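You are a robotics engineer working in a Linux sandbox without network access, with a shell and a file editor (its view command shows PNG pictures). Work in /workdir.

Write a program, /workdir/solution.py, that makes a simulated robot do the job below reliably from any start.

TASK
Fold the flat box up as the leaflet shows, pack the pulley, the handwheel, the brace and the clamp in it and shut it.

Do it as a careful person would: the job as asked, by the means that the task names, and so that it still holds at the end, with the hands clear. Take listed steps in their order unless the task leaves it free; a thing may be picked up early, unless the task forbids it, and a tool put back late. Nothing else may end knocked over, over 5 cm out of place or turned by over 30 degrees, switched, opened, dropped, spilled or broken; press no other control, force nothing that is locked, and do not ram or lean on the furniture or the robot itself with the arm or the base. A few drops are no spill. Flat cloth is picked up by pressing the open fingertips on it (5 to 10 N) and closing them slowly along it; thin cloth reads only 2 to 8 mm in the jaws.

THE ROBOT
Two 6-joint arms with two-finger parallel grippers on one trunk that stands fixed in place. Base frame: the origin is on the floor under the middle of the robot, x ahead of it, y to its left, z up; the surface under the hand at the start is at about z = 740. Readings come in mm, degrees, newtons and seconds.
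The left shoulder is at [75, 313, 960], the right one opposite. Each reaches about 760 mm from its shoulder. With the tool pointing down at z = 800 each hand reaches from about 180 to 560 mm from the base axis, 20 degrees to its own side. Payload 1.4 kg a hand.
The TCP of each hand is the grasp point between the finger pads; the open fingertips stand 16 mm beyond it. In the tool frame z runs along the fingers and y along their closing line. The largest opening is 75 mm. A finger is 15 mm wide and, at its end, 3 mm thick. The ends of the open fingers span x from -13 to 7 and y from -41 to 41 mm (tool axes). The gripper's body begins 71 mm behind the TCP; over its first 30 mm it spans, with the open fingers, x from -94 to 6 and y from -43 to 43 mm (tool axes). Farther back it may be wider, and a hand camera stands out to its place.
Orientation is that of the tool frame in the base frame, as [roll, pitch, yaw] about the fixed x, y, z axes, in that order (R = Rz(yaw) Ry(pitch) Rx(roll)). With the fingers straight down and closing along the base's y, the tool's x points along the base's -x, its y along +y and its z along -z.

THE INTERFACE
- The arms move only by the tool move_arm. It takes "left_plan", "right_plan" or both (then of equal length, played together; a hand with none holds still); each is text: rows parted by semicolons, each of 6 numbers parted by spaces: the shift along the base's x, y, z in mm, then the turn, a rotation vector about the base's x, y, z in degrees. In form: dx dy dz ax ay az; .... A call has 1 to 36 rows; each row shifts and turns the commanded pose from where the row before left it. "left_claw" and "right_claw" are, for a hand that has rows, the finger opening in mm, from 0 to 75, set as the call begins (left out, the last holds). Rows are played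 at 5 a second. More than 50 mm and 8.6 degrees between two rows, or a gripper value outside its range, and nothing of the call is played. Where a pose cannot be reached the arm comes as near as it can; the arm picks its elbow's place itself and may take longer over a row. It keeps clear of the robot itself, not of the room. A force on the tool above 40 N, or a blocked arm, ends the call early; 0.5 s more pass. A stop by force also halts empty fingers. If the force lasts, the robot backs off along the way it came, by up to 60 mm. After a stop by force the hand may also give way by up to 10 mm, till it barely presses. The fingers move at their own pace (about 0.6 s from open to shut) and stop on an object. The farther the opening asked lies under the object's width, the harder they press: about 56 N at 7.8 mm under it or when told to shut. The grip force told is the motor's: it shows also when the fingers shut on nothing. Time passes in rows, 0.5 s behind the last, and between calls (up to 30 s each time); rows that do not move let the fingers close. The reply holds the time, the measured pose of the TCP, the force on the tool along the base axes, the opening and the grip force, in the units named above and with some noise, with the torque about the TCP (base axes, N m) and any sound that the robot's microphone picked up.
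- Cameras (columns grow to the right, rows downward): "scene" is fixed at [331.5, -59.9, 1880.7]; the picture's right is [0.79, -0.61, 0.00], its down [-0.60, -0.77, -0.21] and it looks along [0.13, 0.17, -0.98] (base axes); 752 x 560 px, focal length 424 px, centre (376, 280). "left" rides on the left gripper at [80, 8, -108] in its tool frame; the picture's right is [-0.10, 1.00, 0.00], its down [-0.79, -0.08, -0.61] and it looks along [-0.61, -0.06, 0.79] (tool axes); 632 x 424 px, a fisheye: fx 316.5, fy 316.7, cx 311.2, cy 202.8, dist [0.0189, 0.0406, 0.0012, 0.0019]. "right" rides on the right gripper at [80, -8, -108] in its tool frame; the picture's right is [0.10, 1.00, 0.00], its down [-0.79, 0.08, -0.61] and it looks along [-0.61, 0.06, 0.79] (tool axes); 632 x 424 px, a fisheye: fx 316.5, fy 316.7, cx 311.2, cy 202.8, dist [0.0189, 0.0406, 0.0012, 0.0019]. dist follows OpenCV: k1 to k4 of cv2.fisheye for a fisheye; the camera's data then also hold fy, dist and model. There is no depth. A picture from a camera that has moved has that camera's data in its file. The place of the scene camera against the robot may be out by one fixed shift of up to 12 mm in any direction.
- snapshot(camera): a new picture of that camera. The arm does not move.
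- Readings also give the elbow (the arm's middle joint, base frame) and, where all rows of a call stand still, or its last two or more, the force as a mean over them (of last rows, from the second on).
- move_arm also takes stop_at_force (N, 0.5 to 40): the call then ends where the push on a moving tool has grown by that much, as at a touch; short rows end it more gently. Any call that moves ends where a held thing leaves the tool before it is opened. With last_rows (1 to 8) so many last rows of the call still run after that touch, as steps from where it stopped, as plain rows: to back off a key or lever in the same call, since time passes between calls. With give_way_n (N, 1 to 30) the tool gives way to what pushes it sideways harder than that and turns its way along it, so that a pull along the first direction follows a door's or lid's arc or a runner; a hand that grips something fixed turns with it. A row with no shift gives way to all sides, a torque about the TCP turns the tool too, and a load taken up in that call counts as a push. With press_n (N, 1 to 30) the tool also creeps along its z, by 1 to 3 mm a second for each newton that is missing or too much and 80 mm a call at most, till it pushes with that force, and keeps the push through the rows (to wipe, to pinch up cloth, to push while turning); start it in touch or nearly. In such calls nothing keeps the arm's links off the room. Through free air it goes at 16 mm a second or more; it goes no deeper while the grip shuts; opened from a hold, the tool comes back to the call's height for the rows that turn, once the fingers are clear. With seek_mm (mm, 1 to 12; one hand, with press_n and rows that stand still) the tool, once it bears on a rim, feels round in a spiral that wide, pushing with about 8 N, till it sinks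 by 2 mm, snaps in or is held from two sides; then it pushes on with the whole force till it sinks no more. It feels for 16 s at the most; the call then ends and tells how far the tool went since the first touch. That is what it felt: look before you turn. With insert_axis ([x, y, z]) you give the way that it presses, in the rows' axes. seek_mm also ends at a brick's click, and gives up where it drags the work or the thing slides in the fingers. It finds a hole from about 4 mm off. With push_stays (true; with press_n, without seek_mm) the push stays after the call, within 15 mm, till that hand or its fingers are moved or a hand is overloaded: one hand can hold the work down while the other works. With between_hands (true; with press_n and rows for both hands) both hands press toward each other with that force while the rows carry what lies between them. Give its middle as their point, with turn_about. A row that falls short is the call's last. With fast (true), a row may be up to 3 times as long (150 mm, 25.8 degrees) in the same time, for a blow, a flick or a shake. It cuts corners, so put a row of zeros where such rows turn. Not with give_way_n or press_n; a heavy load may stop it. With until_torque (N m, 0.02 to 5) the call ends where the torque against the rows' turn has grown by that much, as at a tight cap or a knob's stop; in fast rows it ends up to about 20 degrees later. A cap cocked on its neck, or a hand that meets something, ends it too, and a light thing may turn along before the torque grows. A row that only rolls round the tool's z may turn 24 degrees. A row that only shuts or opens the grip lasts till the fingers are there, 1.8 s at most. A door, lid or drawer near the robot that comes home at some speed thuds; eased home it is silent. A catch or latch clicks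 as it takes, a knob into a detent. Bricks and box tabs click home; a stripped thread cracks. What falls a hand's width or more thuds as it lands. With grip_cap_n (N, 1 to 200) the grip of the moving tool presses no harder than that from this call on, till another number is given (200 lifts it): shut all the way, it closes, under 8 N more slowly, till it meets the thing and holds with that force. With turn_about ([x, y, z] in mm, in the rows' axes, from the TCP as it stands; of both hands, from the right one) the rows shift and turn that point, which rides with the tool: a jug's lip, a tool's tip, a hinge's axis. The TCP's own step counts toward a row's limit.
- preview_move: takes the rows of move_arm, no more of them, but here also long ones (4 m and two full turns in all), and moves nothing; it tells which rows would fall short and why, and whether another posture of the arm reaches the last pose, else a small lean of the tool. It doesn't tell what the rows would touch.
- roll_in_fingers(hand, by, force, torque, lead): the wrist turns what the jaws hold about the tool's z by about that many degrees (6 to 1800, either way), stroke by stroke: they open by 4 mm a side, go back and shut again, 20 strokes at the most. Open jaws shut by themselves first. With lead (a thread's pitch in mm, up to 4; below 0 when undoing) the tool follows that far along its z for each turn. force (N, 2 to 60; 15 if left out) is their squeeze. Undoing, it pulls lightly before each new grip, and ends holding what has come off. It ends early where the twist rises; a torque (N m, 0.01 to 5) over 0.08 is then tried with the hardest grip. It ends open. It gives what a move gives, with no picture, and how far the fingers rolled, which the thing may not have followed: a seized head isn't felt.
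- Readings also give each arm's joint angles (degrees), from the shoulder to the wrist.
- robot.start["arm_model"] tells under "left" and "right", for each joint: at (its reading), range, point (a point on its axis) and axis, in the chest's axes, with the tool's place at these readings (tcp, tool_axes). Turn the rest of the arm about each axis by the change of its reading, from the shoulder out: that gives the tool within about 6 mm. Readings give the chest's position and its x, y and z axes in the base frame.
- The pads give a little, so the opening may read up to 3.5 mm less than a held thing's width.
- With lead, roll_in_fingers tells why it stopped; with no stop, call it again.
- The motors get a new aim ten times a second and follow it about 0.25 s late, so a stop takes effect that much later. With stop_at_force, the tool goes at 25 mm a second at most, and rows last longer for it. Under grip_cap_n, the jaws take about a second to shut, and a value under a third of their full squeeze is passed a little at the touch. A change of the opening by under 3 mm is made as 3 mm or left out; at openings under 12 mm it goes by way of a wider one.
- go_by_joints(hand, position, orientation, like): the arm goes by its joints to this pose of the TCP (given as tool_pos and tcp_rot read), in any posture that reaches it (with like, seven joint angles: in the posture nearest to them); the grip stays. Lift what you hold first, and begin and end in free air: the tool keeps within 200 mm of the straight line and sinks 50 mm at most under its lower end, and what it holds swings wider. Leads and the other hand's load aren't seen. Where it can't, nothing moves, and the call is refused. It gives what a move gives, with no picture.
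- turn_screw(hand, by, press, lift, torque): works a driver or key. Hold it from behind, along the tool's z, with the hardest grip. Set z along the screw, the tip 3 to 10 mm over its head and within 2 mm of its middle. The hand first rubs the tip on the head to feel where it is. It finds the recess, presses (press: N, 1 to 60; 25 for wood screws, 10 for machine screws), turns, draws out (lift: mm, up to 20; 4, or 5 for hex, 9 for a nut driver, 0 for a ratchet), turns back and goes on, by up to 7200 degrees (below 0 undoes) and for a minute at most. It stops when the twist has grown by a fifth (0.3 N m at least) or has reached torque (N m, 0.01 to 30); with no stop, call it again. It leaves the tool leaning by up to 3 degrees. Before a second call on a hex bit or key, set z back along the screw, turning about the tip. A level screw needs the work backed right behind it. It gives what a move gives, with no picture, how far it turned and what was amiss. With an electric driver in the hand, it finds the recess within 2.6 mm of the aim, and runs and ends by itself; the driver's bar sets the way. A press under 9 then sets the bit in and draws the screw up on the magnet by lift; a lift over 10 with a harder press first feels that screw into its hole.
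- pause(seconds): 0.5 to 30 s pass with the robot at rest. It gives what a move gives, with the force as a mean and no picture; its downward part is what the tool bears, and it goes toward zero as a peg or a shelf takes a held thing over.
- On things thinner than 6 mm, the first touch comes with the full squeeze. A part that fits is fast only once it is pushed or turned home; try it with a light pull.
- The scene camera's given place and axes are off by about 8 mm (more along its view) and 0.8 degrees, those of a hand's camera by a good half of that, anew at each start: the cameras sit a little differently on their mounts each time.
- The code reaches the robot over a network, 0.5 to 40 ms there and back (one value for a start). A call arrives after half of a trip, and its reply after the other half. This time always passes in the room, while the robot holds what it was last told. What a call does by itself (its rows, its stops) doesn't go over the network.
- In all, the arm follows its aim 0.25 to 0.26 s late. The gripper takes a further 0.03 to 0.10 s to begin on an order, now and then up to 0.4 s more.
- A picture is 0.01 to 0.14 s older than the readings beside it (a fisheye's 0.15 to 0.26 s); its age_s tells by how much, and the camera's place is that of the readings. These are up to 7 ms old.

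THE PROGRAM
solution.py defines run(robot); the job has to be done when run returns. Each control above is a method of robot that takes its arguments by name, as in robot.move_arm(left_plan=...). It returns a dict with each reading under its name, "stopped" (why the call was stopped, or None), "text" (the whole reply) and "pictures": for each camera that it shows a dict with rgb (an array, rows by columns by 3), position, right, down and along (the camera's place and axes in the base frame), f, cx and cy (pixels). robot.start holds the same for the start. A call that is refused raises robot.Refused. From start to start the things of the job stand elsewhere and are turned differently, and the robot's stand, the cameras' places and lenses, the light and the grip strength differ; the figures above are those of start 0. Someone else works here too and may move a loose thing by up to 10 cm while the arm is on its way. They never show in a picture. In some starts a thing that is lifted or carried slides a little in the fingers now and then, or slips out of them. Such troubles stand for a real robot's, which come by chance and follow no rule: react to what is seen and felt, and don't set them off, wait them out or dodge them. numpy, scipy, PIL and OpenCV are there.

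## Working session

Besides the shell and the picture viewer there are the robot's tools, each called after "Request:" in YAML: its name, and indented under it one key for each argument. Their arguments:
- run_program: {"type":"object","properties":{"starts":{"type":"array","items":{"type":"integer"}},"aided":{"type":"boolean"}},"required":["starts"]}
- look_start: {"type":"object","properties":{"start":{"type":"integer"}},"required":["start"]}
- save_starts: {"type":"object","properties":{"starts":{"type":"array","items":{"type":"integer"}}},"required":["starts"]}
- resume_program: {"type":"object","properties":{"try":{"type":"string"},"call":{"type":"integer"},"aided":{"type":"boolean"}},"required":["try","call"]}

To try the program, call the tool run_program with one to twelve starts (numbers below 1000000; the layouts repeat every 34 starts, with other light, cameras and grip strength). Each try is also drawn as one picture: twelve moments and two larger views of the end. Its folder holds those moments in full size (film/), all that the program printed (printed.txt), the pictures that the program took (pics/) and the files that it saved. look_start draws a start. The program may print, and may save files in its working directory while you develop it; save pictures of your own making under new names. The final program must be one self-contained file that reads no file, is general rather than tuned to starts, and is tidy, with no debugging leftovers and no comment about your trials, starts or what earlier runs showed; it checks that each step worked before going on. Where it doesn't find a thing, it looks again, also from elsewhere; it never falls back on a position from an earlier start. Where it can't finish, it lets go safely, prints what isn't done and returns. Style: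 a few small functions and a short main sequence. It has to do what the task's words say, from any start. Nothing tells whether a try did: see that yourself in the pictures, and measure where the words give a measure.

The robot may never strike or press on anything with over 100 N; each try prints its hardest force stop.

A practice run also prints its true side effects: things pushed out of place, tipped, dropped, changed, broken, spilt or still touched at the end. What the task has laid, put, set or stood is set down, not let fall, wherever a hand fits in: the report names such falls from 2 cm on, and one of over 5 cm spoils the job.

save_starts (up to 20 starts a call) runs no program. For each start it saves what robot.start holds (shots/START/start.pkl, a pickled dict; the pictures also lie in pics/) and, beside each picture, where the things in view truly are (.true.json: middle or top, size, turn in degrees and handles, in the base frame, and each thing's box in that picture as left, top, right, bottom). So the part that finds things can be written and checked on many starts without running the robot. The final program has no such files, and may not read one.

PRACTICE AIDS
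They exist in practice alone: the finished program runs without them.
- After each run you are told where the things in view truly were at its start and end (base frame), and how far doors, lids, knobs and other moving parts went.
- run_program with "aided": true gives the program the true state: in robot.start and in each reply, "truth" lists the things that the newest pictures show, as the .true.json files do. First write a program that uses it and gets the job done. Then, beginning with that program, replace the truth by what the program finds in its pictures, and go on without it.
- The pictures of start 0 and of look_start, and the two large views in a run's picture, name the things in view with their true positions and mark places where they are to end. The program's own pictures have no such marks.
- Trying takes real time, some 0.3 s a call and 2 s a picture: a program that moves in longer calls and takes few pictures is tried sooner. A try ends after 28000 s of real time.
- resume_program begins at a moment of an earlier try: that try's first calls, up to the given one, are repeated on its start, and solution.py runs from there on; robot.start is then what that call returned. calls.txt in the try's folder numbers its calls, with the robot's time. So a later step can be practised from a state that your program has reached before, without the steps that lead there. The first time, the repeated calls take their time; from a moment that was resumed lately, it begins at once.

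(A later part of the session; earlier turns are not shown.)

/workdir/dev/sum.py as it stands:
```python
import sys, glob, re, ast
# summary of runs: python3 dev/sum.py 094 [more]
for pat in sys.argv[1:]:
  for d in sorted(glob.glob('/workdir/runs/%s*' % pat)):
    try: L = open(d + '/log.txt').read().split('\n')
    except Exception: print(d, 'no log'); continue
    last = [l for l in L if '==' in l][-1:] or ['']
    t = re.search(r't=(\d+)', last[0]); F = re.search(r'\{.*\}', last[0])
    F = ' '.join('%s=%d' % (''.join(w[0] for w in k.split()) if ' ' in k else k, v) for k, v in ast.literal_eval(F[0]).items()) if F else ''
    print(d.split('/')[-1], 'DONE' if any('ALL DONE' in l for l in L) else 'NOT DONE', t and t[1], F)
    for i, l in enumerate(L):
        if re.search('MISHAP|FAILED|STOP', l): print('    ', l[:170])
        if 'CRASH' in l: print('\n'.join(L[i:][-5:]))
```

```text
truly, at the start (base frame, mm): flat box middle [469.0, -153.0, 741.0], turned 161.0 degrees; pulley middle [530.0, 263.0, 753.0], turned -156.0 degrees; flat box inside top [468.0, -155.0, 743.0], turned 161.0 degrees; handwheel middle [459.0, 230.0, 753.0], turned -146.0 degrees; brace middle [563.0, 192.0, 753.0], turned -164.0 degrees; clamp middle [492.0, 159.0, 753.0], turned -131.0 degrees; flat box right side middle [355.0, -113.0, 741.0], turned to 0.0 degrees (shut 90.0, open 0.0); order tray middle [511.0, 211.0, 745.0], turned -156.0 degrees; flat box right front ear middle [392.0, -10.0, 741.0], turned to -0.0 degrees (shut 90.0, open 0.0); flat box right back ear middle [320.0, -215.0, 741.0], turned to 0.0 degrees (shut 90.0, open 0.0); flat box front wall middle [505.0, -51.0, 741.0], turned to -0.0 degrees (shut 90.0, open 0.0); flat box wall top middle [514.0, -25.0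, 741.0], turned to -0.0 degrees (shut 90.0, open 0.0); flat box inner wall middle [523.0, 0.0, 741.0], turned to -0.0 degrees (shut 90.0, open 0.0); flat box back wall middle [433.0, -255.0, 741.0], turned to -0.0 degrees (shut 90.0, open 0.0); flat box right lid wing middle [293.0, -319.0, 741.0], turned to 0.0 degrees (shut 90.0, open 0.0); flat box lid middle [399.0, -353.0, 741.0], turned to 0.0 degrees (shut 90.0, open 0.0)
truly, at the end (base frame, mm): flat box middle [356.0, -74.0, 741.0], turned 180.0 degrees; pulley middle [396.0, -104.0, 752.0], turned 112.0 degrees; flat box inside top [356.0, -76.0, 743.0], turned 180.0 degrees; handwheel middle [314.0, -109.0, 752.0], turned 149.0 degrees; brace middle [312.0, -59.0, 752.0], turned -178.0 degrees; clamp middle [399.0, -51.0, 752.0], turned 89.0 degrees; folded teal t-shirt middle [411.0, -741.0, 771.0], turned -89.0 degrees; folded teal t-shirt middle [420.0, -737.0, 750.0], turned -91.0 degrees; fan carrier middle [586.0, 539.0, 764.0], turned 0.0 degrees; flat box right back ear middle [286.0, -155.0, 766.0], turned to 89.5 degrees (shut 90.0, open 0.0); flat box back wall middle [356.0, -159.0, 766.0], turned to 87.5 degrees (shut 90.0, open 0.0); order tray middle [511.0, 211.0, 745.0], turned -156.0 degrees
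truly, parts that move: flat box right side turns from 90 (shut) to 0 (open) degrees: 0 at the start, 0 to 134.7 on the way, 89.7 at the end; flat box right front ear turns from 90 (shut) to 0 (open) degrees: -0 at the start, -1 to 145.4 on the way, 89.6 at the end; flat box right back ear turns from 90 (shut) to 0 (open) degrees: 0 at the start, -1 to 154 on the way, 89.5 at the end; flat box front wall turns from 90 (shut) to 0 (open) degrees: -0 at the start, -0.3 to 90.7 on the way, 89.4 at the end; flat box wall top turns from 90 (shut) to 0 (open) degrees: -0 at the start, -0.2 to 97.3 on the way, 89.7 at the end; flat box inner wall turns from 90 (shut) to 0 (open) degrees: -0 at the start, -0 to 111.2 on the way, 89.4 at the end; flat box back wall turns from 90 (shut) to 0 (open) degrees: -0 at the start, -0.5 to 90.5 on the way, 87.5 at the end; flat box right lid wing turns from 90 (shut) to 0 (open) degrees: 0 at the start, -0.2 to 151.6 on the way, 89.8 at the end

start 220: the program ran to its end; ended at 1135 s after 445 calls; force stops 0; side effects: none; picture: runs/113_start220/film.png
truly, at the start (base frame, mm): flat box middle [467.0, -121.0, 742.0], turned 155.0 degrees; pulley middle [488.0, 258.0, 753.0], turned 172.0 degrees; flat box inside top [467.0, -122.0, 743.0], turned 155.0 degrees; handwheel middle [411.0, 269.0, 753.0], turned -178.0 degrees; brace middle [478.0, 181.0, 753.0], turned 164.0 degrees; clamp middle [401.0, 191.0, 753.0], turned -163.0 degrees; flat box right side middle [358.0, -69.0, 742.0], turned to -0.0 degrees (shut 90.0, open 0.0); order tray middle [445.0, 225.0, 745.0], turned 172.0 degrees; flat box right back ear middle [312.0, -166.0, 742.0], turned to 0.0 degrees (shut 90.0, open 0.0); flat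 box right front ear middle [406.0, 30.0, 742.0], turned to -0.0 degrees (shut 90.0, open 0.0); flat box right lid wing middle [275.0, -267.0, 741.0], turned to 0.0 degrees (shut 90.0, open 0.0); flat box back wall middle [421.0, -218.0, 742.0], turned to 0.0 degrees (shut 90.0, open 0.0); flat box front wall middle [514.0, -23.0, 742.0], turned to -0.0 degrees (shut 90.0, open 0.0); flat box inner wall middle [537.0, 26.0, 742.0], turned to -0.0 degrees (shut 90.0, open 0.0); flat box wall top middle [526.0, 2.0, 742.0], turned to -0.0 degrees (shut 90.0, open 0.0); flat box lid middle [376.0, -311.0, 742.0], turned to 0.0 degrees (shut 90.0, open 0.0)
truly, at the end (base frame, mm): flat box middle [369.0, -80.0, 741.0], turned 179.0 degrees; pulley middle [413.0, -110.0, 752.0], turned 93.0 degrees; flat box inside top [369.0, -81.0, 743.0], turned 179.0 degrees; handwheel middle [331.0, -108.0, 752.0], turned 89.0 degrees; brace middle [327.0, -38.0, 752.0], turned 90.0 degrees; clamp middle [413.0, -53.0, 752.0], turned 89.0 degrees; folded teal t-shirt middle [410.0, -660.0, 771.0], turned -92.0 degrees; folded teal t-shirt middle [419.0, -659.0, 750.0], turned -94.0 degrees; order tray middle [445.0, 225.0, 745.0], turned 172.0 degrees; flat box right back ear middle [297.0, -159.0, 766.0], turned to 89.5 degrees (shut 90.0, open 0.0); fan carrier middle [586.0, 639.0, 764.0], turned 0.0 degrees; flat box back wall middle [367.0, -164.0, 766.0], turned to 89.4 degrees (shut 90.0, open 0.0)
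truly, parts that move: flat box right side turns from 90 (shut) to 0 (open) degrees: -0 at the start, -0 to 137.4 on the way, 89.5 at the end; flat box right back ear turns from 90 (shut) to 0 (open) degrees: 0 at the start, -6 to 154.3 on the way, 89.5 at the end; flat box right front ear turns from 90 (shut) to 0 (open) degrees: -0 at the start, -6 to 145.5 on the way, 89.6 at the end; flat box right lid wing turns from 90 (shut) to 0 (open) degrees: 0 at the start, -0.2 to 151.6 on the way, 90.2 at the end; flat box back wall turns from 90 (shut) to 0 (open) degrees: 0 at the start, -0.7 to 90.5 on the way, 89.4 at the end; flat box front wall turns from 90 (shut) to 0 (open) degrees: -0 at the start, -0.2 to 90.7 on the way, 89.4 at the end; flat box inner wall turns from 90 (shut) to 0 (open) degrees: -0 at the start, -0 to 111.1 on the way, 88.6 at the end; flat box wall top turns from 90 (shut) to 0 (open) degrees: -0 at the start, -0.3 to 97.4 on the way, 90.6 at the end

start 223: the program ran to its end; ended at 1233 s after 476 calls; force stops 1, the hardest at 40 N; side effects: none; picture: runs/113_start223/film.png
truly, at the start (base frame, mm): flat box middle [372.0, -102.0, 742.0], turned -135.0 degrees; pulley middle [441.0, 287.0, 753.0], turned -48.0 degrees; flat box inside top [373.0, -103.0, 743.0], turned -135.0 degrees; handwheel middle [493.0, 228.0, 753.0], turned -38.0 degrees; brace middle [499.0, 339.0, 753.0], turned -56.0 degrees; clamp middle [551.0, 281.0, 753.0], turned -23.0 degrees; flat box front wall middle [296.0, -25.0, 742.0], turned to -0.0 degrees (shut 90.0, open 0.0); flat box wall top middle [277.0, -5.0, 742.0], turned to 0.0 degrees (shut 90.0, open 0.0); flat box inner wall middle [258.0, 14.0, 742.0],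 turned to 0.0 degrees (shut 90.0, open 0.0); flat box right front ear middle [209.0, -108.0, 742.0], turned to -0.0 degrees (shut 90.0, open 0.0); flat box right side middle [287.0, -187.0, 742.0], turned to -0.0 degrees (shut 90.0, open 0.0); flat box left front ear middle [381.0, 61.0, 742.0], turned to -0.0 degrees (shut 90.0, open 0.0); flat box left side middle [458.0, -17.0, 742.0], turned to -0.0 degrees (shut 90.0, open 0.0); order tray middle [496.0, 284.0, 745.0], turned -48.0 degrees; flat box back wall middle [448.0, -179.0, 742.0], turned to 0.0 degrees (shut 90.0, open 0.0); flat box right back ear middle [362.0, -263.0, 742.0], turned to 0.0 degrees (shut 90.0, open 0.0)
truly, at the end (base frame, mm): flat box middle [366.0, -68.0, 741.0], turned 178.0 degrees; pulley middle [408.0, -98.0, 752.0], turned -143.0 degrees; flat box inside top [366.0, -70.0, 743.0], turned 178.0 degrees; handwheel middle [322.0, -99.0, 752.0], turned -94.0 degrees; brace middle [321.0, -46.0, 752.0], turned 178.0 degrees; clamp middle [410.0, -43.0, 752.0], turned -94.0 degrees; folded teal t-shirt middle [411.0, -691.0, 771.0], turned -89.0 degrees; folded teal t-shirt middle [419.0, -687.0, 750.0], turned -91.0 degrees; order tray middle [496.0, 284.0, 745.0], turned -48.0 degrees; fan carrier middle [586.0, 589.0, 764.0], turned 0.0 degrees; flat box right back ear middle [294.0, -147.0, 766.0], turned to 89.5 degrees (shut 90.0, open 0.0); flat box back wall middle [364.0, -153.0, 766.0], turned to 87.5 degrees (shut 90.0, open 0.0)
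truly, parts that move: flat box front wall turns from 90 (shut) to 0 (open) degrees: -0 at the start, -0.1 to 90.7 on the way, 89.4 at the end; flat box wall top turns from 90 (shut) to 0 (open) degrees: 0 at the start, -0.4 to 97 on the way, 90.4 at the end; flat box inner wall turns from 90 (shut) to 0 (open) degrees: 0 at the start, 0 to 111.9 on the way, 88.7 at the end; flat box right front ear turns from 90 (shut) to 0 (open) degrees: -0 at the start, -4.1 to 145.5 on the way, 89.6 at the end; flat box right side turns from 90 (shut) to 0 (open) degrees: -0 at the start, -0 to 136.5 on the way, 89.7 at the end; flat box left front ear turns from 90 (shut) to 0 (open) degrees: -0 at the start, -6.1 to 145.6 on the way, 89.6 at the end; flat box left side turns from 90 (shut) to 0 (open) degrees: -0 at the start, -0 to 137.5 on the way, 89.6 at the end; flat box back wall turns from 90 (shut) to 0 (open) degrees: 0 at the start, -1.3 to 90.5 on the way, 87.5 at the end
fold side near side: a hand has met something

start 233: the program ran to its end; ended at 1312 s after 511 calls; force stops 0; side effects: none; picture: runs/113_start233/film.png
truly, at the start (base frame, mm): flat box middle [499.0, -370.0, 742.0], turned -5.0 degrees; pulley middle [408.0, 158.0, 753.0], turned 152.0 degrees; flat box inside top [499.0, -368.0, 744.0], turned -5.0 degrees; handwheel middle [339.0, 195.0, 753.0], turned 162.0 degrees; brace middle [372.0, 89.0, 753.0], turned 144.0 degrees; clamp middle [303.0, 126.0, 753.0], turned 177.0 degrees; order tray middle [355.0, 142.0, 745.0], turned 152.0 degrees; flat box left back ear middle [389.0, -251.0, 742.0], turned to -0.0 degrees (shut 90.0, open 0.0); flat box left lid wing middle [409.0, -146.0, 742.0], turned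 to 0.0 degrees (shut 90.0, open 0.0); flat box left side middle [379.0, -359.0, 742.0], turned to 0.0 degrees (shut 90.0, open 0.0); flat box back wall middle [509.0, -262.0, 743.0], turned to -0.2 degrees (shut 90.0, open 0.0); flat box lid flap middle [528.0, -62.0, 742.0], turned to -0.0 degrees (shut 90.0, open 0.0); flat box lid middle [519.0, -160.0, 742.0], turned to -0.0 degrees (shut 90.0, open 0.0); flat box left front ear middle [368.0, -468.0, 742.0], turned to 0.1 degrees (shut 90.0, open 0.0); flat box front wall middle [488.0, -478.0, 742.0], turned to -0.0 degrees (shut 90.0, open 0.0); flat box right back ear middle [629.0, -274.0, 743.0], turned to 0.1 degrees (shut 90.0, open 0.0)
truly, at the end (base frame, mm): flat box middle [358.0, -70.0, 741.0], turned 179.0 degrees; pulley middle [398.0, -101.0, 752.0], turned 87.0 degrees; flat box inside top [358.0, -72.0, 743.0], turned 179.0 degrees; handwheel middle [316.0, -102.0, 752.0], turned 89.0 degrees; brace middle [314.0, -33.0, 752.0], turned 89.0 degrees; clamp middle [399.0, -44.0, 752.0], turned 89.0 degrees; fan carrier middle [586.0, 439.0, 764.0], turned 0.0 degrees; flat box right back ear middle [287.0, -150.0, 766.0], turned to 89.6 degrees (shut 90.0, open 0.0); flat box back wall middle [357.0, -155.0, 766.0], turned to 87.5 degrees (shut 90.0, open 0.0); folded teal t-shirt middle [411.0, -841.0, 771.0], turned -89.0 degrees; folded teal t-shirt middle [419.0, -837.0, 750.0], turned -91.0 degrees; order tray middle [356.0, 142.0, 745.0], turned 152.0 degrees
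truly, parts that move: flat box left back ear turns from 90 (shut) to 0 (open) degrees: -0 at the start, -3.3 to 153.6 on the way, 89.5 at the end; flat box left lid wing turns from 90 (shut) to 0 (open) degrees: 0 at the start, 0 to 152.4 on the way, 90.7 at the end; flat box left side turns from 90 (shut) to 0 (open) degrees: 0 at the start, 0 to 136.1 on the way, 89.6 at the end; flat box back wall turns from 90 (shut) to 0 (open) degrees: -0.2 at the start, -0.6 to 90.5 on the way, 87.5 at the end; flat box lid flap turns from 90 (shut) to 0 (open) degrees: -0 at the start, -13.4 to 121.3 on the way, 84.8 at the end; flat box lid turns from 90 (shut) to 0 (open) degrees: -0 at the start, -0.6 to 94.9 on the way, 94.9 at the end; flat box left front ear turns from 90 (shut) to 0 (open) degrees: 0.1 at the start, -3.3 to 145.2 on the way, 89.6 at the end; flat box front wall turns from 90 (shut) to 0 (open) degrees: -0 at the start, -0.3 to 90.7 on the way, 89.4 at the end

start 236: the program ran to its end; ended at 1221 s after 468 calls; force stops 0; side effects: none; picture: runs/113_start236/film.png
truly, at the start (base frame, mm): flat box middle [429.0, -92.0, 741.0], turned -71.0 degrees; pulley middle [426.0, 138.0, 753.0], turned 51.0 degrees; flat box inside top [431.0, -91.0, 743.0], turned -71.0 degrees; handwheel middle [475.0, 199.0, 753.0], turned 61.0 degrees; brace middle [365.0, 187.0, 753.0], turned 43.0 degrees; clamp middle [414.0, 248.0, 753.0], turned 76.0 degrees; flat box front wall middle [327.0, -127.0, 742.0], turned to -0.0 degrees (shut 90.0, open 0.0); flat box wall top middle [301.0, -135.0, 741.0], turned to 0.0 degrees (shut 90.0, open 0.0); order tray middle [420.0, 193.0, 745.0], turned 51.0 degrees; flat box inner wall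 middle [275.0, -144.0, 741.0], turned to 0.0 degrees (shut 90.0, open 0.0); flat box left front ear middle [287.0, -13.0, 742.0], turned to 0.0 degrees (shut 90.0, open 0.0); flat box left side middle [391.0, 22.0, 742.0], turned to 0.0 degrees (shut 90.0, open 0.0); flat box right front ear middle [364.0, -241.0, 742.0], turned to -0.0 degrees (shut 90.0, open 0.0); flat box right side middle [468.0, -206.0, 742.0], turned to 0.0 degrees (shut 90.0, open 0.0); flat box left back ear middle [493.0, 57.0, 741.0], turned to 0.0 degrees (shut 90.0, open 0.0); flat box back wall middle [532.0, -57.0, 742.0], turned to 0.3 degrees (shut 90.0, open 0.0)
truly, at the end (base frame, mm): flat box middle [359.0, -79.0, 741.0], turned 178.0 degrees; pulley middle [401.0, -110.0, 752.0], turned -22.0 degrees; flat box inside top [359.0, -81.0, 743.0], turned 178.0 degrees; handwheel middle [319.0, -109.0, 752.0], turned -33.0 degrees; brace middle [318.0, -45.0, 752.0], turned -4.0 degrees; clamp middle [404.0, -57.0, 752.0], turned -94.0 degrees; folded teal t-shirt middle [461.0, -741.0, 771.0], turned -89.0 degrees; folded teal t-shirt middle [469.0, -737.0, 750.0], turned -91.0 degrees; flat box right back ear middle [286.0, -157.0, 766.0], turned to 89.6 degrees (shut 90.0, open 0.0); order tray middle [420.0, 193.0, 745.0], turned 51.0 degrees; flat box back wall middle [356.0, -164.0, 766.0], turned to 87.5 degrees (shut 90.0, open 0.0); fan carrier middle [636.0, 539.0, 764.0], turned 0.0 degrees
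truly, parts that move: flat box front wall turns from 90 (shut) to 0 (open) degrees: -0 at the start, -1.3 to 90.7 on the way, 89.4 at the end; flat box wall top turns from 90 (shut) to 0 (open) degrees: 0 at the start, -0.3 to 96.1 on the way, 88.3 at the end; flat box inner wall turns from 90 (shut) to 0 (open) degrees: 0 at the start, 0 to 105.1 on the way, 90.8 at the end; flat box left front ear turns from 90 (shut) to 0 (open) degrees: 0 at the start, -3.4 to 145.4 on the way, 89.6 at the end; flat box left side turns from 90 (shut) to 0 (open) degrees: 0 at the start, -0.1 to 136.1 on the way, 89.6 at the end; flat box right front ear turns from 90 (shut) to 0 (open) degrees: -0 at the start, -7 to 145.7 on the way, 89.6 at the end; flat box right side turns from 90 (shut) to 0 (open) degrees: 0 at the start, 0 to 137.9 on the way, 89.6 at the end; flat box left back ear turns from 90 (shut) to 0 (open) degrees: 0 at the start, -3.4 to 152.7 on the way, 89.6 at the end

start 224: the program ran to its end; ended at 953 s after 339 calls; force stops 0; side effects: none; picture: runs/113_start224/film.png
truly, at the start (base frame, mm): flat box middle [472.0, -234.0, 741.0], turned -158.0 degrees; pulley middle [520.0, 214.0, 753.0], turned -114.0 degrees; flat box inside top [473.0, -236.0, 743.0], turned -158.0 degrees; handwheel middle [489.0, 143.0, 753.0], turned -104.0 degrees; brace middle [592.0, 183.0, 753.0], turned -122.0 degrees; clamp middle [560.0, 111.0, 753.0], turned -89.0 degrees; flat box right front ear middle [320.0, -176.0, 741.0], turned to -0.0 degrees (shut 90.0, open 0.0); flat box right side middle [360.0, -279.0, 741.0], turned to 0.0 degrees (shut 90.0, open 0.0); flat box front wall middle [432.0, -133.0, 741.0], turned to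 -0.0 degrees (shut 90.0, open 0.0); flat box wall top middle [422.0, -108.0, 741.0], turned to -0.0 degrees (shut 90.0, open 0.0); flat box inner wall middle [412.0, -83.0, 741.0], turned to -0.0 degrees (shut 90.0, open 0.0); flat box right back ear middle [400.0, -379.0, 741.0], turned to 0.0 degrees (shut 90.0, open 0.0); flat box back wall middle [512.0, -335.0, 741.0], turned to -0.0 degrees (shut 90.0, open 0.0); flat box left front ear middle [544.0, -87.0, 741.0], turned to -0.0 degrees (shut 90.0, open 0.0); flat box left side middle [584.0, -190.0, 741.0], turned to 0.0 degrees (shut 90.0, open 0.0); flat box left back ear middle [624.0, -290.0, 741.0], turned to 0.0 degrees (shut 90.0, open 0.0)
truly, at the end (base frame, mm): flat box middle [447.0, -81.0, 741.0], turned 132.0 degrees; pulley middle [520.0, 214.0, 753.0], turned -114.0 degrees; flat box inside top [446.0, -82.0, 743.0], turned 132.0 degrees; handwheel middle [489.0, 143.0, 753.0], turned -104.0 degrees; brace middle [592.0, 183.0, 753.0], turned -122.0 degrees; clamp middle [560.0, 111.0, 753.0], turned -89.0 degrees; flat box lid flap middle [284.0, -230.0, 920.0], turned to -4.5 degrees (shut 90.0, open 0.0); flat box left lid wing middle [398.0, -250.0, 852.0], turned to 90.9 degrees (shut 90.0, open 0.0); flat box lid middle [326.0, -192.0, 839.0], turned to 12.7 degrees (shut 90.0, open 0.0); flat box right lid wing middle [274.0, -115.0, 852.0], turned to 90.4 degrees (shut 90.0, open 0.0); folded teal t-shirt middle [461.0, -791.0, 771.0], turned -89.0 degrees; flat box left back ear middle [435.0, -187.0, 766.0], turned to 90.4 degrees (shut 90.0, open 0.0); folded teal t-shirt middle [469.0, -787.0, 750.0], turned -91.0 degrees; flat box back wall middle [372.0, -150.0, 758.0],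 turned to 42.7 degrees (shut 90.0, open 0.0); fan carrier middle [636.0, 489.0, 764.0], turned 0.0 degrees
truly, parts that move: flat box right front ear turns from 90 (shut) to 0 (open) degrees: -0 at the start, -2.2 to 146 on the way, 89.6 at the end; flat box right side turns from 90 (shut) to 0 (open) degrees: 0 at the start, 0 to 135.5 on the way, 89.2 at the end; flat box front wall turns from 90 (shut) to 0 (open) degrees: -0 at the start, -1.1 to 90.7 on the way, 89.4 at the end; flat box wall top turns from 90 (shut) to 0 (open) degrees: -0 at the start, -0.3 to 97.2 on the way, 86.5 at the end; flat box inner wall turns from 90 (shut) to 0 (open) degrees: -0 at the start, -0 to 110.3 on the way, 92.6 at the end; flat box right back ear turns from 90 (shut) to 0 (open) degrees: 0 at the start, -2.2 to 153.6 on the way, 90.7 at the end; flat box back wall turns from 90 (shut) to 0 (open) degrees: -0 at the start, -0.5 to 43.4 on the way, 42.7 at the end; flat box left front ear turns from 90 (shut) to 0 (open) degrees: -0 at the start, -1.6 to 146 on the way, 89.6 at the end
fold flap: the left hand does not get through
fold flap: the box is not as expected
fold flap: the box is not as expected
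fold flap: the box is not as expected
fold flap: the box is not as expected
```

```bash
cd /workdir; python3 dev/sum.py 113
```

```text
113_start206 DONE 1137 front=89 rim=91 inner=88 back=88 lid=95 flap=85 ns=90 fs=90 nw=90 fw=91 nfe=90 ffe=90 nbe=89 fbe=89
     236 roll_front STOP stopped in row 3 (left hand): the held thing left the tool; the comman 
     346 take_part STOP stopped in row 7 (left hand): the force on the tool passed its limit a 
     346 MISHAP pack pulley a hand has met something  [ 362.  -80. -179.]
113_start208 DONE 1322 front=89 rim=90 inner=89 back=88 lid=95 flap=85 ns=90 fs=90 nw=90 fw=90 nfe=90 ffe=90 nbe=89 fbe=89
     171 push_over STOP stopped in row 6 (right hand): the force on the tool passed its limit  
     171 MISHAP fold side near side a hand has met something  [ 414.6 -203.8  174.9]
     315 roll_front STOP stopped in row 3 (left hand): the held thing left the tool; the comman 
113_start211 NOT DONE 1033 front=89 rim=90 inner=89 back=40 lid=13 flap=57 ns=89 fs=89 nw=90 fw=91 nfe=90 ffe=90 nbe=90 fbe=90
     360 MISHAP pack pulley the pulley has gone  [ 361.  -75. -180.]
     367 MISHAP pack pulley the pulley has gone  [ 361.  -75. -180.]
     374 MISHAP pack pulley the pulley has gone  [ 361.  -75. -180.]
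     381 MISHAP pack pulley the pulley has gone  [ 361.  -75. -180.]
     388 MISHAP pack pulley the pulley has gone  [ 361.  -75. -180.]
     388 FAILED the pulley has gone
113_start215 DONE 1144 front=89 rim=91 inner=89 back=88 lid=95 flap=85 ns=90 fs=90 nw=90 fw=91 nfe=90 ffe=90 nbe=90 fbe=90
113_start216 DONE 1099 front=89 rim=87 inner=92 back=88 lid=94 flap=86 ns=90 fs=90 nw=90 fw=90 nfe=90 ffe=90 nbe=90 fbe=90
     221 roll_front STOP stopped in row 3 (left hand): the held thing left the tool; the comman 
113_start219 DONE 1141 front=89 rim=90 inner=89 back=88 lid=95 flap=85 ns=90 fs=90 nw=90 fw=90 nfe=90 ffe=90 nbe=90 fbe=90
     28 stroke STOP stopped in row 19 (right hand): the force on the tool passed its limit 
113_start220 DONE 1131 front=89 rim=91 inner=89 back=89 lid=93 flap=87 ns=90 fs=90 nw=90 fw=91 nfe=90 ffe=90 nbe=90 fbe=90
     244 roll_front STOP stopped in row 3 (left hand): the held thing left the tool; the comman 
113_start222 NOT DONE 1139 front=90 rim=86 inner=95 back=32 lid=7 ns=89 fs=89 nw=89 fw=92 nfe=90 ffe=90 nbe=90 fbe=90
     22 MISHAP calibrate left the box has been moved  [ 309.8 -304.6 -152.4]
     270 roll_front STOP stopped in row 1 (left hand): the held thing left the tool; the comman 
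     360 MISHAP fold flap the wall is not in the fingers  [ 505. -227.  103.]
     379 bend_on_lid STOP  ['right hand out of reach, approached as far as the arm can: row 13 (row 13: joint 4 at its end (1 is at the sho']
     380 bend_on_lid STOP  ['right hand out of reach, approached as far as the arm can: row 5 (row 5: joint 4 at its end (1 is at the shoul']
     380 MISHAP fold flap the right hand does not get through  [ 362.8 -192.2 -179.2]
     391 bend_on_lid STOP  ['right hand out of reach, approached as far as the arm can: row 13 (row 13: joint 4 at its end (1 is at the sho']
     392 bend_on_lid STOP  ['right hand out of reach, approached as far as the arm can: row 6 (row 6: joint 4 at its end (1 is at the shoul']
     392 MISHAP fold flap the right hand does not get through  [ 362.6 -190.7 -179.1]
     403 bend_on_lid STOP  ['right hand out of reach, approached as far as the arm can: row 13 (row 13: joint 4 at its end (1 is at the sho']
     404 bend_on_lid STOP  ['right hand out of reach, approached as far as the arm can: row 5 (row 5: joint 4 at its end (1 is at the shoul']
     404 MISHAP fold flap the right hand does not get through  [ 362.6 -189.2 -179.1]
     415 bend_on_lid STOP  ['right hand out of reach, approached as far as the arm can: row 13 (row 13: joint 4 at its end (1 is at the sho']
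     416 bend_on_lid STOP  ['right hand out of reach, approached as far as the arm can: row 5 (row 5: joint 4 at its end (1 is at the shoul']
     416 MISHAP fold flap the right hand does not get through  [ 362.3 -188.2 -179.1]
     416 FAILED the right hand does not get through
113_start223 DONE 1229 front=89 rim=90 inner=89 back=88 lid=95 flap=85 ns=90 fs=90 nw=90 fw=90 nfe=90 ffe=90 nbe=90 fbe=90
     122 push_over STOP stopped in row 5 (right hand): the force on the tool passed its limit  
     122 MISHAP fold side near side a hand has met something  [ 413.  -198.8 -177.3]
     274 roll_front STOP stopped in row 3 (left hand): the held thing left the tool; the comman 
113_start224 NOT DONE 944 front=89 rim=86 inner=93 back=43 lid=13 flap=-4 ns=89 fs=89 nw=90 fw=91 nfe=90 ffe=90 nbe=91 fbe=90
     316 hold_wall STOP  ['left hand out of reach, approached as far as the arm can: row 5 (row 5: joint 4 at its end (1 is at the should']
     317 hold_wall STOP  ["left hand out of reach, approached as far as the arm can: row 5 (row 5: the arm can't take that pose from this"]
     317 MISHAP fold flap the left hand does not get through  [447.  -81.  132.5]
     318 withdraw STOP  ['left hand out of reach, approached as far as the arm can: row 5 (row 5: joint 4 at its end (1 is at the should']
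     322 MISHAP fold flap the box is not as expected  [447.  -81.  132.5]
     327 MISHAP fold flap the box is not as expected  [447.  -81.  132.5]
     332 MISHAP fold flap the box is not as expected  [447.  -81.  132.5]
     337 MISHAP fold flap the box is not as expected  [447.  -81.  132.5]
     337 FAILED the box is not as expected
113_start233 DONE 1308 front=89 rim=91 inner=88 back=88 lid=95 flap=85 ns=90 fs=90 nw=90 fw=91 nfe=90 ffe=90 nbe=90 fbe=90
113_start236 DONE 1217 front=89 rim=88 inner=91 back=88 lid=95 flap=85 ns=90 fs=90 nw=90 fw=90 nfe=90 ffe=90 nbe=90 fbe=90
```

```bash
cd /workdir; echo ---224; awk '$1>=308 && $1<=327' runs/113_start224/moves.txt | cut -c1-250; echo ---211; awk '$1>=352 && $1<=368' runs/113_start211/moves.txt | cut -c1-200; ls runs/113_start211/pics | tail -12
```

```text
---224
309 bend r [ 94 157 155] F [ 1 -3  2] w 2.1 g 56   {'flap': -4, 'near wing': 93}
310 bend r [ 93 187 201] F [-1  0  1] w 29.9 g 0   {'near wing': 90}
311 let_wall_go l [ 55 -81  15] F [-4  0  0] w 8.6 g 56   
312 let_wall_go l [ 54 -80  77] F [9 3 1] w 39.5 g 0   
312 == fold wing near wing t=869 [447. -81. 132.] {'front': 89, 'rim': 86, 'inner': 93, 'back': 42, 'lid': 13, 'flap': -4, 'near side': 89, 'far side': 89, 'near wing': 90, 'far wing': 91, 'near front ear': 90, 'far front ear': 90, 'near back ear': 9
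313 carry r [-181  430  184] F [ 1  0 -1] w 29.9 g 0   
313 choose carry l [1, [[50, -81], [0, -1], 1, -12]] 7
314 hold_wall l [ 52 -90  76] F [-7 -2  1] w 56.4 g 0   
315 look left 0.94/0.5 [466.5 -88.5 131.2] err [19.5 -7.5 -1.4] {'rim': (90, 86), 'lid': (9, 13), 'flap': (0, -4), 'far wing': (87, 91)}
316 hold_wall l [ 77 -82  66] F [3 2 3] w 56.4 g 0  ['left hand out of reach, approached as far as the arm can: row 5 (row 5: joint 4 at its end (1 is at the should'] 
317 hold_wall l [ 63 -86  76] F [ 0  0 -1] w 56.4 g 0  ["left hand out of reach, approached as far as the arm can: row 5 (row 5: the arm can't take that pose from this"] 
317 MISHAP fold flap the left hand does not get through  [447.  -81.  132.5]
318 withdraw l [ 65 -86  87] F [-2  0 -2] w 74.6 g 0  ['left hand out of reach, approached as far as the arm can: row 5 (row 5: joint 4 at its end (1 is at the should'] 
319 withdraw l [ 599 -240  182] F [ 0 -3  2] w 74.6 g 0   
320 search scene 1.24
320 look scene 1.00/0.5 [460.8 -86.  131.3] err [13.8 -5.  -0.7] {'rim': (90, 86), 'lid': (9, 13), 'flap': (0, -4), 'far wing': (88, 91)}
320 choose carry l [1, [[0, -81], [0, -1], 1, -24]] 6
321 hold_wall l [ -6 -93  89] F [ 0  0 -2] w 56.4 g 0   
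322 look left 0.42/3 [460.8 -86.  131.3] err [13.8 -5.  -1.2] {'rim': (90, 86), 'lid': (9, 13), 'flap': (0, -4), 'far wing': (88, 91)}
322 MISHAP fold flap the box is not as expected  [447.  -81.  132.5]
323 withdraw l [ 21 -96 140] F [7 1 0] w 74.6 g 0   
324 withdraw l [ 595 -242  179] F [ 1 -4  0] w 74.6 g 0   
325 search scene 1.26
325 look scene 1.00/0.5 [460.8 -86.  131.3] err [13.8 -5.  -0.7] {'rim': (90, 86), 'lid': (9, 13), 'flap': (0, -4), 'far wing': (88, 91)}
325 choose carry l [1, [[0, -81], [0, -1], 1, -24]] 6
326 hold_wall l [ -2 -91  86] F [-9 -3  0] w 56.4 g 0   
327 look left 0.48/3 [460.8 -86.  131.3] err [13.8 -5.  -1.2] {'rim': (90, 86), 'lid': (9, 13), 'flap': (0, -4), 'far wing': (88, 91)}
327 MISHAP fold flap the box is not as expected  [447.  -81.  132.5]
---211
352 press_rim l [ -2 -39  80] F [0 0 2] w 0.0 g 45   {'front': 89}
352 == press rim t=970 [ 360.6  -75.  -179.5] {'front': 89, 'rim': 90, 'inner': 89, 'back': 40, 'lid': 13, 'flap': 57, 'near side': 89, 'far side': 89, 'near wing': 90, 'far wing': 91, 'near front ear
353 look_near l [  44 -343  127] F [ 3 -1  1] w 74.9 g 0   
354 pulley 0.13 pulley [416. 256.] 348 [414.0, 257.0, 753.0]
355 lookouts l [ 105 -587  187] F [-1  0  0] w 74.9 g 0   
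357 look_near l [  36 -339  130] F [-1  0  0] w 74.9 g 0   
358 pulley 0.52 pulley [418. 256.] 348 [414.0, 257.0, 753.0]
358 choose plan_grip l [[0, 0, 0], 0, 42, 20, 90] 22
359 take_part l [ -54 -334   64] F [0 0 0] w 74.9 g 0   
360 pulley 0.05 pulley [419. 257.] 348 [414.0, 257.0, 753.0]
360 MISHAP pack pulley the pulley has gone  [ 361.  -75. -180.]
361 withdraw l [ -42 -338  129] F [ 0 -1  1] w 74.9 g 0   
362 withdraw l [ 109 -587  186] F [-2 -1  1] w 74.9 g 0   
363 search scene 1.22
363 look scene 0.78/None [365.1 -83.  180.1] err [ 4.1 -8.   0.1] {'back': (44, 40)}
364 look_near l [  34 -353  131] F [ 0  1 -1] w 74.9 g 0   
365 pulley 0.6 pulley [417. 256.] 348 [414.0, 257.0, 753.0]
365 choose plan_grip l [[0, 0, 0], 0, 42, 20, 90] 18
366 take_part l [ -54 -339   67] F [0 0 0] w 74.9 g 0   
367 pulley 0.04 pulley [418. 257.] 348 [414.0, 257.0, 753.0]
367 MISHAP pack pulley the pulley has gone  [ 361.  -75. -180.]
368 withdraw l [ -41 -340  132] F [-1 -1  2] w 74.9 g 0   
429_scene.json
429_scene.png
431_left.json
431_left.png
433_left.json
433_left.png
436_scene.json
436_scene.png
438_left.json
438_left.png
440_left.json
440_left.png
```

```bash
cd /workdir; echo ---222; awk '$1>=333 && $1<=381' runs/113_start222/moves.txt | cut -c1-210
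```

```text
---222
333 bend r [-67 188 131] F [ 2 -4 -1] w 2.1 g 53   {'lid': 12, 'flap': -8, 'far wing': 154}
333 far wing top  [ 450. -205.  113.]
335 bend r [-93 176 142] F [-1 -2  1] w 2.0 g 54   {'lid': 10, 'flap': -1, 'far wing': 93}
336 bend r [-92 213 184] F [1 2 0] w 30.0 g 0   
337 let_wall_go l [ 49 -81  19] F [0 0 0] w 8.7 g 53   
338 let_wall_go l [ 48 -82  79] F [-2 -1  1] w 39.6 g 0   {'rim': 87}
338 == fold wing far wing t=926 [ 450. -206.  114.] {'front': 89, 'rim': 87, 'inner': 92, 'back': 43, 'lid': 10, 'near side': 89, 'far side': 89, 'far wing': 92, 'near front ear': 90, 'far front ear': 90, 'near
339 bend_on_lid r [-182  296  184] F [-1 -1  0] w 30.0 g 0   
339 choose hold_wall l [[50, -81], [0, -1], 1, -39] 22
340 hold_wall l [ 48 -91  83] F [-1 -1  0] w 55.6 g 0   
341 look left 0.68/None [ 447.3 -210.5  112.9] err [-2.7 -4.8 -0.8] {'rim': (38, 87), 'inner': (50, 92), 'back': (37, 43), 'near side': (113, 89), 'near front ear': (95, 90), 'far wing': (87, 92)}
342 hold_wall l [ 52 -79  13] F [9 4 2] w 55.6 g 0   
343 hold_wall l [ 50 -79  16] F [3 2 0] w 8.6 g 53   
344 look_at_lid r [122 110 239] F [0 0 1] w 74.4 g 0   
345 look right 0.93/0.5 [ 446.5 -209.7  112.9] err [-5.4 -5.4 -0.4] {'rim': (37, 87), 'inner': (51, 93), 'back': (40, 43), 'near side': (115, 89), 'near front ear': (95, 90), 'far wing': (88, 92)}
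345 choose bend_on_lid r [10, 15] 13
346 bend_on_lid r [121 222 201] F [ 0 -1 -1] w 60.5 g 0   
347 bend_on_lid r [119 222 171] F [ 0 -1 -1] w 60.5 g 0   
348 bend r [119 190 133] F [ 0  0 -1] w 60.5 g 0   
349 bend r [119 190 132] F [0 0 0] w 2.1 g 53   
350 bend r [ 69 144 158] F [ 0  2 -2] w 2.1 g 53   {'lid': 12, 'flap': -12, 'near wing': 151}
350 near wing top  [ 449. -204.  112.]
352 bend r [ 93 129 164] F [ 0 -3  1] w 2.0 g 52   {'flap': -1, 'near wing': 93}
353 bend r [ 92 149 215] F [1 0 2] w 30.0 g 0   {'lid': 10, 'near wing': 90}
354 let_wall_go l [ 49 -79  16] F [-1  1 -1] w 8.6 g 53   
355 let_wall_go l [ 51 -79  75] F [-6 -4  1] w 39.6 g 0   
355 == fold wing near wing t=978 [ 450. -205.  113.] {'front': 89, 'rim': 87, 'inner': 93, 'back': 43, 'lid': 10, 'near side': 89, 'far side': 89, 'near wing': 90, 'far wing': 92, 'near front ear': 90, 'far fro
356 carry l [732 -92 182] F [-1  2  0] w 39.6 g 0   
356 choose carry r [1, [[96, 50], [1, 0], 1, -30]] 17
357 hold_wall r [108  49  81] F [ 1 -3 -1] w 56.0 g 0   {'back': 36}
358 look right 0.63/None [ 448.3 -215.6  110.7] err [-22.7  -5.6   1.7] {'rim': (37, 87), 'inner': (51, 93), 'back': (40, 36), 'near side': (114, 89), 'near front ear': (95, 90), 'far wing': (88, 92)}
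359 hold_wall r [96 51 15] F [ 0  0 -1] w 56.0 g 0   
360 hold_wall r [96 51 15] F [-1  0 -2] w 0.0 g 41   
360 MISHAP fold flap the wall is not in the fingers  [ 505. -227.  103.]
361 withdraw r [94 77 75] F [-1  2  2] w 20.0 g 0   {'lid': 8}
362 withdraw r [-187  292  183] F [ 0  0 -1] w 20.0 g 0   
363 search scene 1.2
363 look scene 0.82/0.5 [ 493.1 -220.4  111.5] err [-2.9 -4.4 -0.5] {'rim': (35, 87), 'inner': (53, 93), 'back': (40, 35), 'near side': (115, 89), 'near front ear': (95, 90), 'far wing': (88, 92)}
363 choose carry r [1, [[96, 50], [1, 0], 1, -30]] 21
364 hold_wall r [105  51  82] F [ 0  0 -2] w 56.0 g 0   {'back': 34}
365 look right 0.91/0.5 [ 492.5 -220.   111.6] err [-3.5 -4.  -0.4] {'rim': (35, 87), 'inner': (53, 93), 'back': (40, 34), 'near side': (115, 89), 'near front ear': (95, 90), 'far wing': (88, 92)}
366 hold_wall r [97 51 16] F [ 0 -2 -2] w 56.0 g 0   {'back': 29}
367 hold_wall r [95 51 15] F [ 0  0 -1] w 2.1 g 53   {'back': 27}
368 carry r [ 59 226  30] F [-1  0  0] w 2.1 g 53   
369 let_wall_go r [98 53 16] F [-1  1 -2] w 2.1 g 53   
370 let_wall_go r [98 52 77] F [-1  1  1] w 40.0 g 0   {'back': 30}
371 look right 0.61/3 [ 357.7 -196.9  180.3] err [-5.1 -2.9 -0.3] {'front': (101, 89), 'rim': (35, 87), 'inner': (68, 93), 'near front ear': (95, 90), 'far back ear': (126, 90), 'far wing': (88, 92)}
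372 bend_on_lid r [118 300 185] F [ 0  0 -1] w 40.0 g 0   
372 choose hold_wall l [[50, -81], [0, -1], 1, 0] 13
373 hold_wall l [ 50 -92  79] F [ 0  0 -2] w 55.6 g 0   
374 look left 0.80/None [ 358.4 -197.7  180. ] err [-4.4 -4.  -0.8] {'front': (101, 89), 'rim': (36, 87), 'inner': (68, 93), 'near front ear': (95, 90), 'far back ear': (126, 90)}
375 hold_wall l [ 48 -81  20] F [-3  5 -1] w 55.6 g 0   
376 hold_wall l [ 48 -81  19] F [-2  3 -1] w 8.6 g 54   {'inner': 94}
377 look_at_lid r [120 111 238] F [2 0 0] w 75.0 g 0   
378 look right 0.95/0.5 [ 360.6 -199.   180.3] err [-2.2 -7.  -0.4] {'front': (101, 90), 'rim': (36, 87), 'inner': (68, 94), 'flap': (-7, -1), 'near front ear': (84, 90), 'far back ear': (126, 90)}
378 choose bend_on_lid r [-30, 1] 0
379 bend_on_lid r [-18 334 144] F [-1  4  1] w 60.1 g 0  ['right hand out of reach, approached as far as the arm can: row 13 (row 13: joint 4 at its end (1 is at the sho'] 
380 bend_on_lid r [-17 332 145] F [-2  4  1] w 60.1 g 0  ['right hand out of reach, approached as far as the arm can: row 5 (row 5: joint 4 at its end (1 is at the shoul'] 
380 MISHAP fold flap the right hand does not get through  [ 362.8 -192.2 -179.2]
381 withdraw l [ 47 -82  90] F [-2  3  1] w 28.6 g 0   
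```

```bash
cd /workdir; grep -n "look " runs/113_start222/moves.txt | awk '$1+0>0' | sed -n '1,200p' | cut -d: -f2- | awk '$1>=296 && $1<=341' | cut -c1-230; ls runs/113_start224/pics | tail -24 | tr '\n' ' '; ls runs/113_start211/pics | grep png | tail -18 | tr '\n' ' '; ls runs/113_start222/pics | grep png | tail -32 | tr '\n' ' '; tail -5 runs/113_start222/calls.txt
```

```text
306 look right 0.94/0.5 [ 363.  -196.   181.2] err [-3.  -7.  -0.8] 
309 look left 0.99/0.5 [ 363.6 -193.7  181. ] err [-2.1 -4.7 -0.8] 
315 look left 0.67/None [ 408.1 -199.3  139.9] err [-2.9 -4.3 -1. ] 
317 look left 0.62/3 [ 407.2 -201.   140.7] err [-3.8 -6.  -0.1] {'rim': (43, 88), 'inner': (44, 91), 'back': (34, 43), 'flap': (4, -1), 'near side': (117, 89), 'near front ear': (95, 90)}
323 look left 0.85/0.5 [ 444.  -211.2  113.7] err [-2.6 -4.3 -0.6] {'rim': (43, 88), 'inner': (44, 91), 'back': (34, 43), 'flap': (2, -1), 'near side': (115, 89), 'near front ear': (95, 90)}
325 look left 0.89/0.5 [ 444.2 -211.4  113.5] err [-2.8 -4.4 -0.5] {'rim': (43, 88), 'inner': (44, 91), 'back': (35, 43), 'near side': (113, 89), 'near front ear': (95, 90)}
329 look right 1.00/0.5 [ 443.8 -210.5  113.1] err [-5.4 -5.1 -0.4] {'rim': (38, 88), 'inner': (49, 93), 'back': (36, 43), 'near side': (115, 89), 'near front ear': (95, 90)}
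341 look left 0.68/None [ 447.3 -210.5  112.9] err [-2.7 -4.8 -0.8] {'rim': (38, 87), 'inner': (50, 92), 'back': (37, 43), 'near side': (113, 89), 'near front ear': (95, 90), 'far wing': (87, 92)}
334_right.json 334_right.png 346_left.json 346_left.png 351_right.json 351_right.png 365_left.json 365_left.png 370_scene.json 370_scene.png 372_left.json 372_left.png 375_scene.json 375_scene.png 377_left.json 377_left.png 380_scene.json 380_scene.png 382_left.json 382_left.png 385_scene.json 385_scene.png 387_left.json 387_left.png 386_left.png 390_right.png 406_left.png 408_scene.png 410_left.png 412_left.png 415_scene.png 417_left.png 419_left.png 422_scene.png 424_left.png 426_left.png 429_scene.png 431_left.png 433_left.png 436_scene.png 438_left.png 440_left.png 293_left.png 297_right.png 303_right.png 305_right.png 309_left.png 336_left.png 338_left.png 343_right.png 355_right.png 359_left.png 365_left.png 367_left.png 373_left.png 375_left.png 379_right.png 392_left.png 396_right.png 410_right.png 415_scene.png 417_right.png 423_right.png 426_left.png 430_right.png 437_scene.png 439_left.png 443_right.png 449_scene.png 451_left.png 455_right.png 461_scene.png 463_left.png 467_right.png 415 1137.1 s move_arm
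416 1138.6 s move_arm
417 1141.1 s move_arm
418 1148.0 s move_arm
419 1151.7 s move_arm
```

```bash
cd /workdir; python3 - <<'EOF'
import cv2,numpy as np
f=['113_start222/pics/365_left','113_start222/pics/367_left','113_start224/pics/372_left','113_start224/pics/365_left','113_start211/pics/406_left','113_start211/pics/412_left']
I=[cv2.imread('runs/%s.png'%x) for x in f]
cv2.imwrite('view/o.jpg',np.vstack([np.hstack(I[i:i+2]) for i in (0,2,4)]))
EOF
```

```text
(no output)
```

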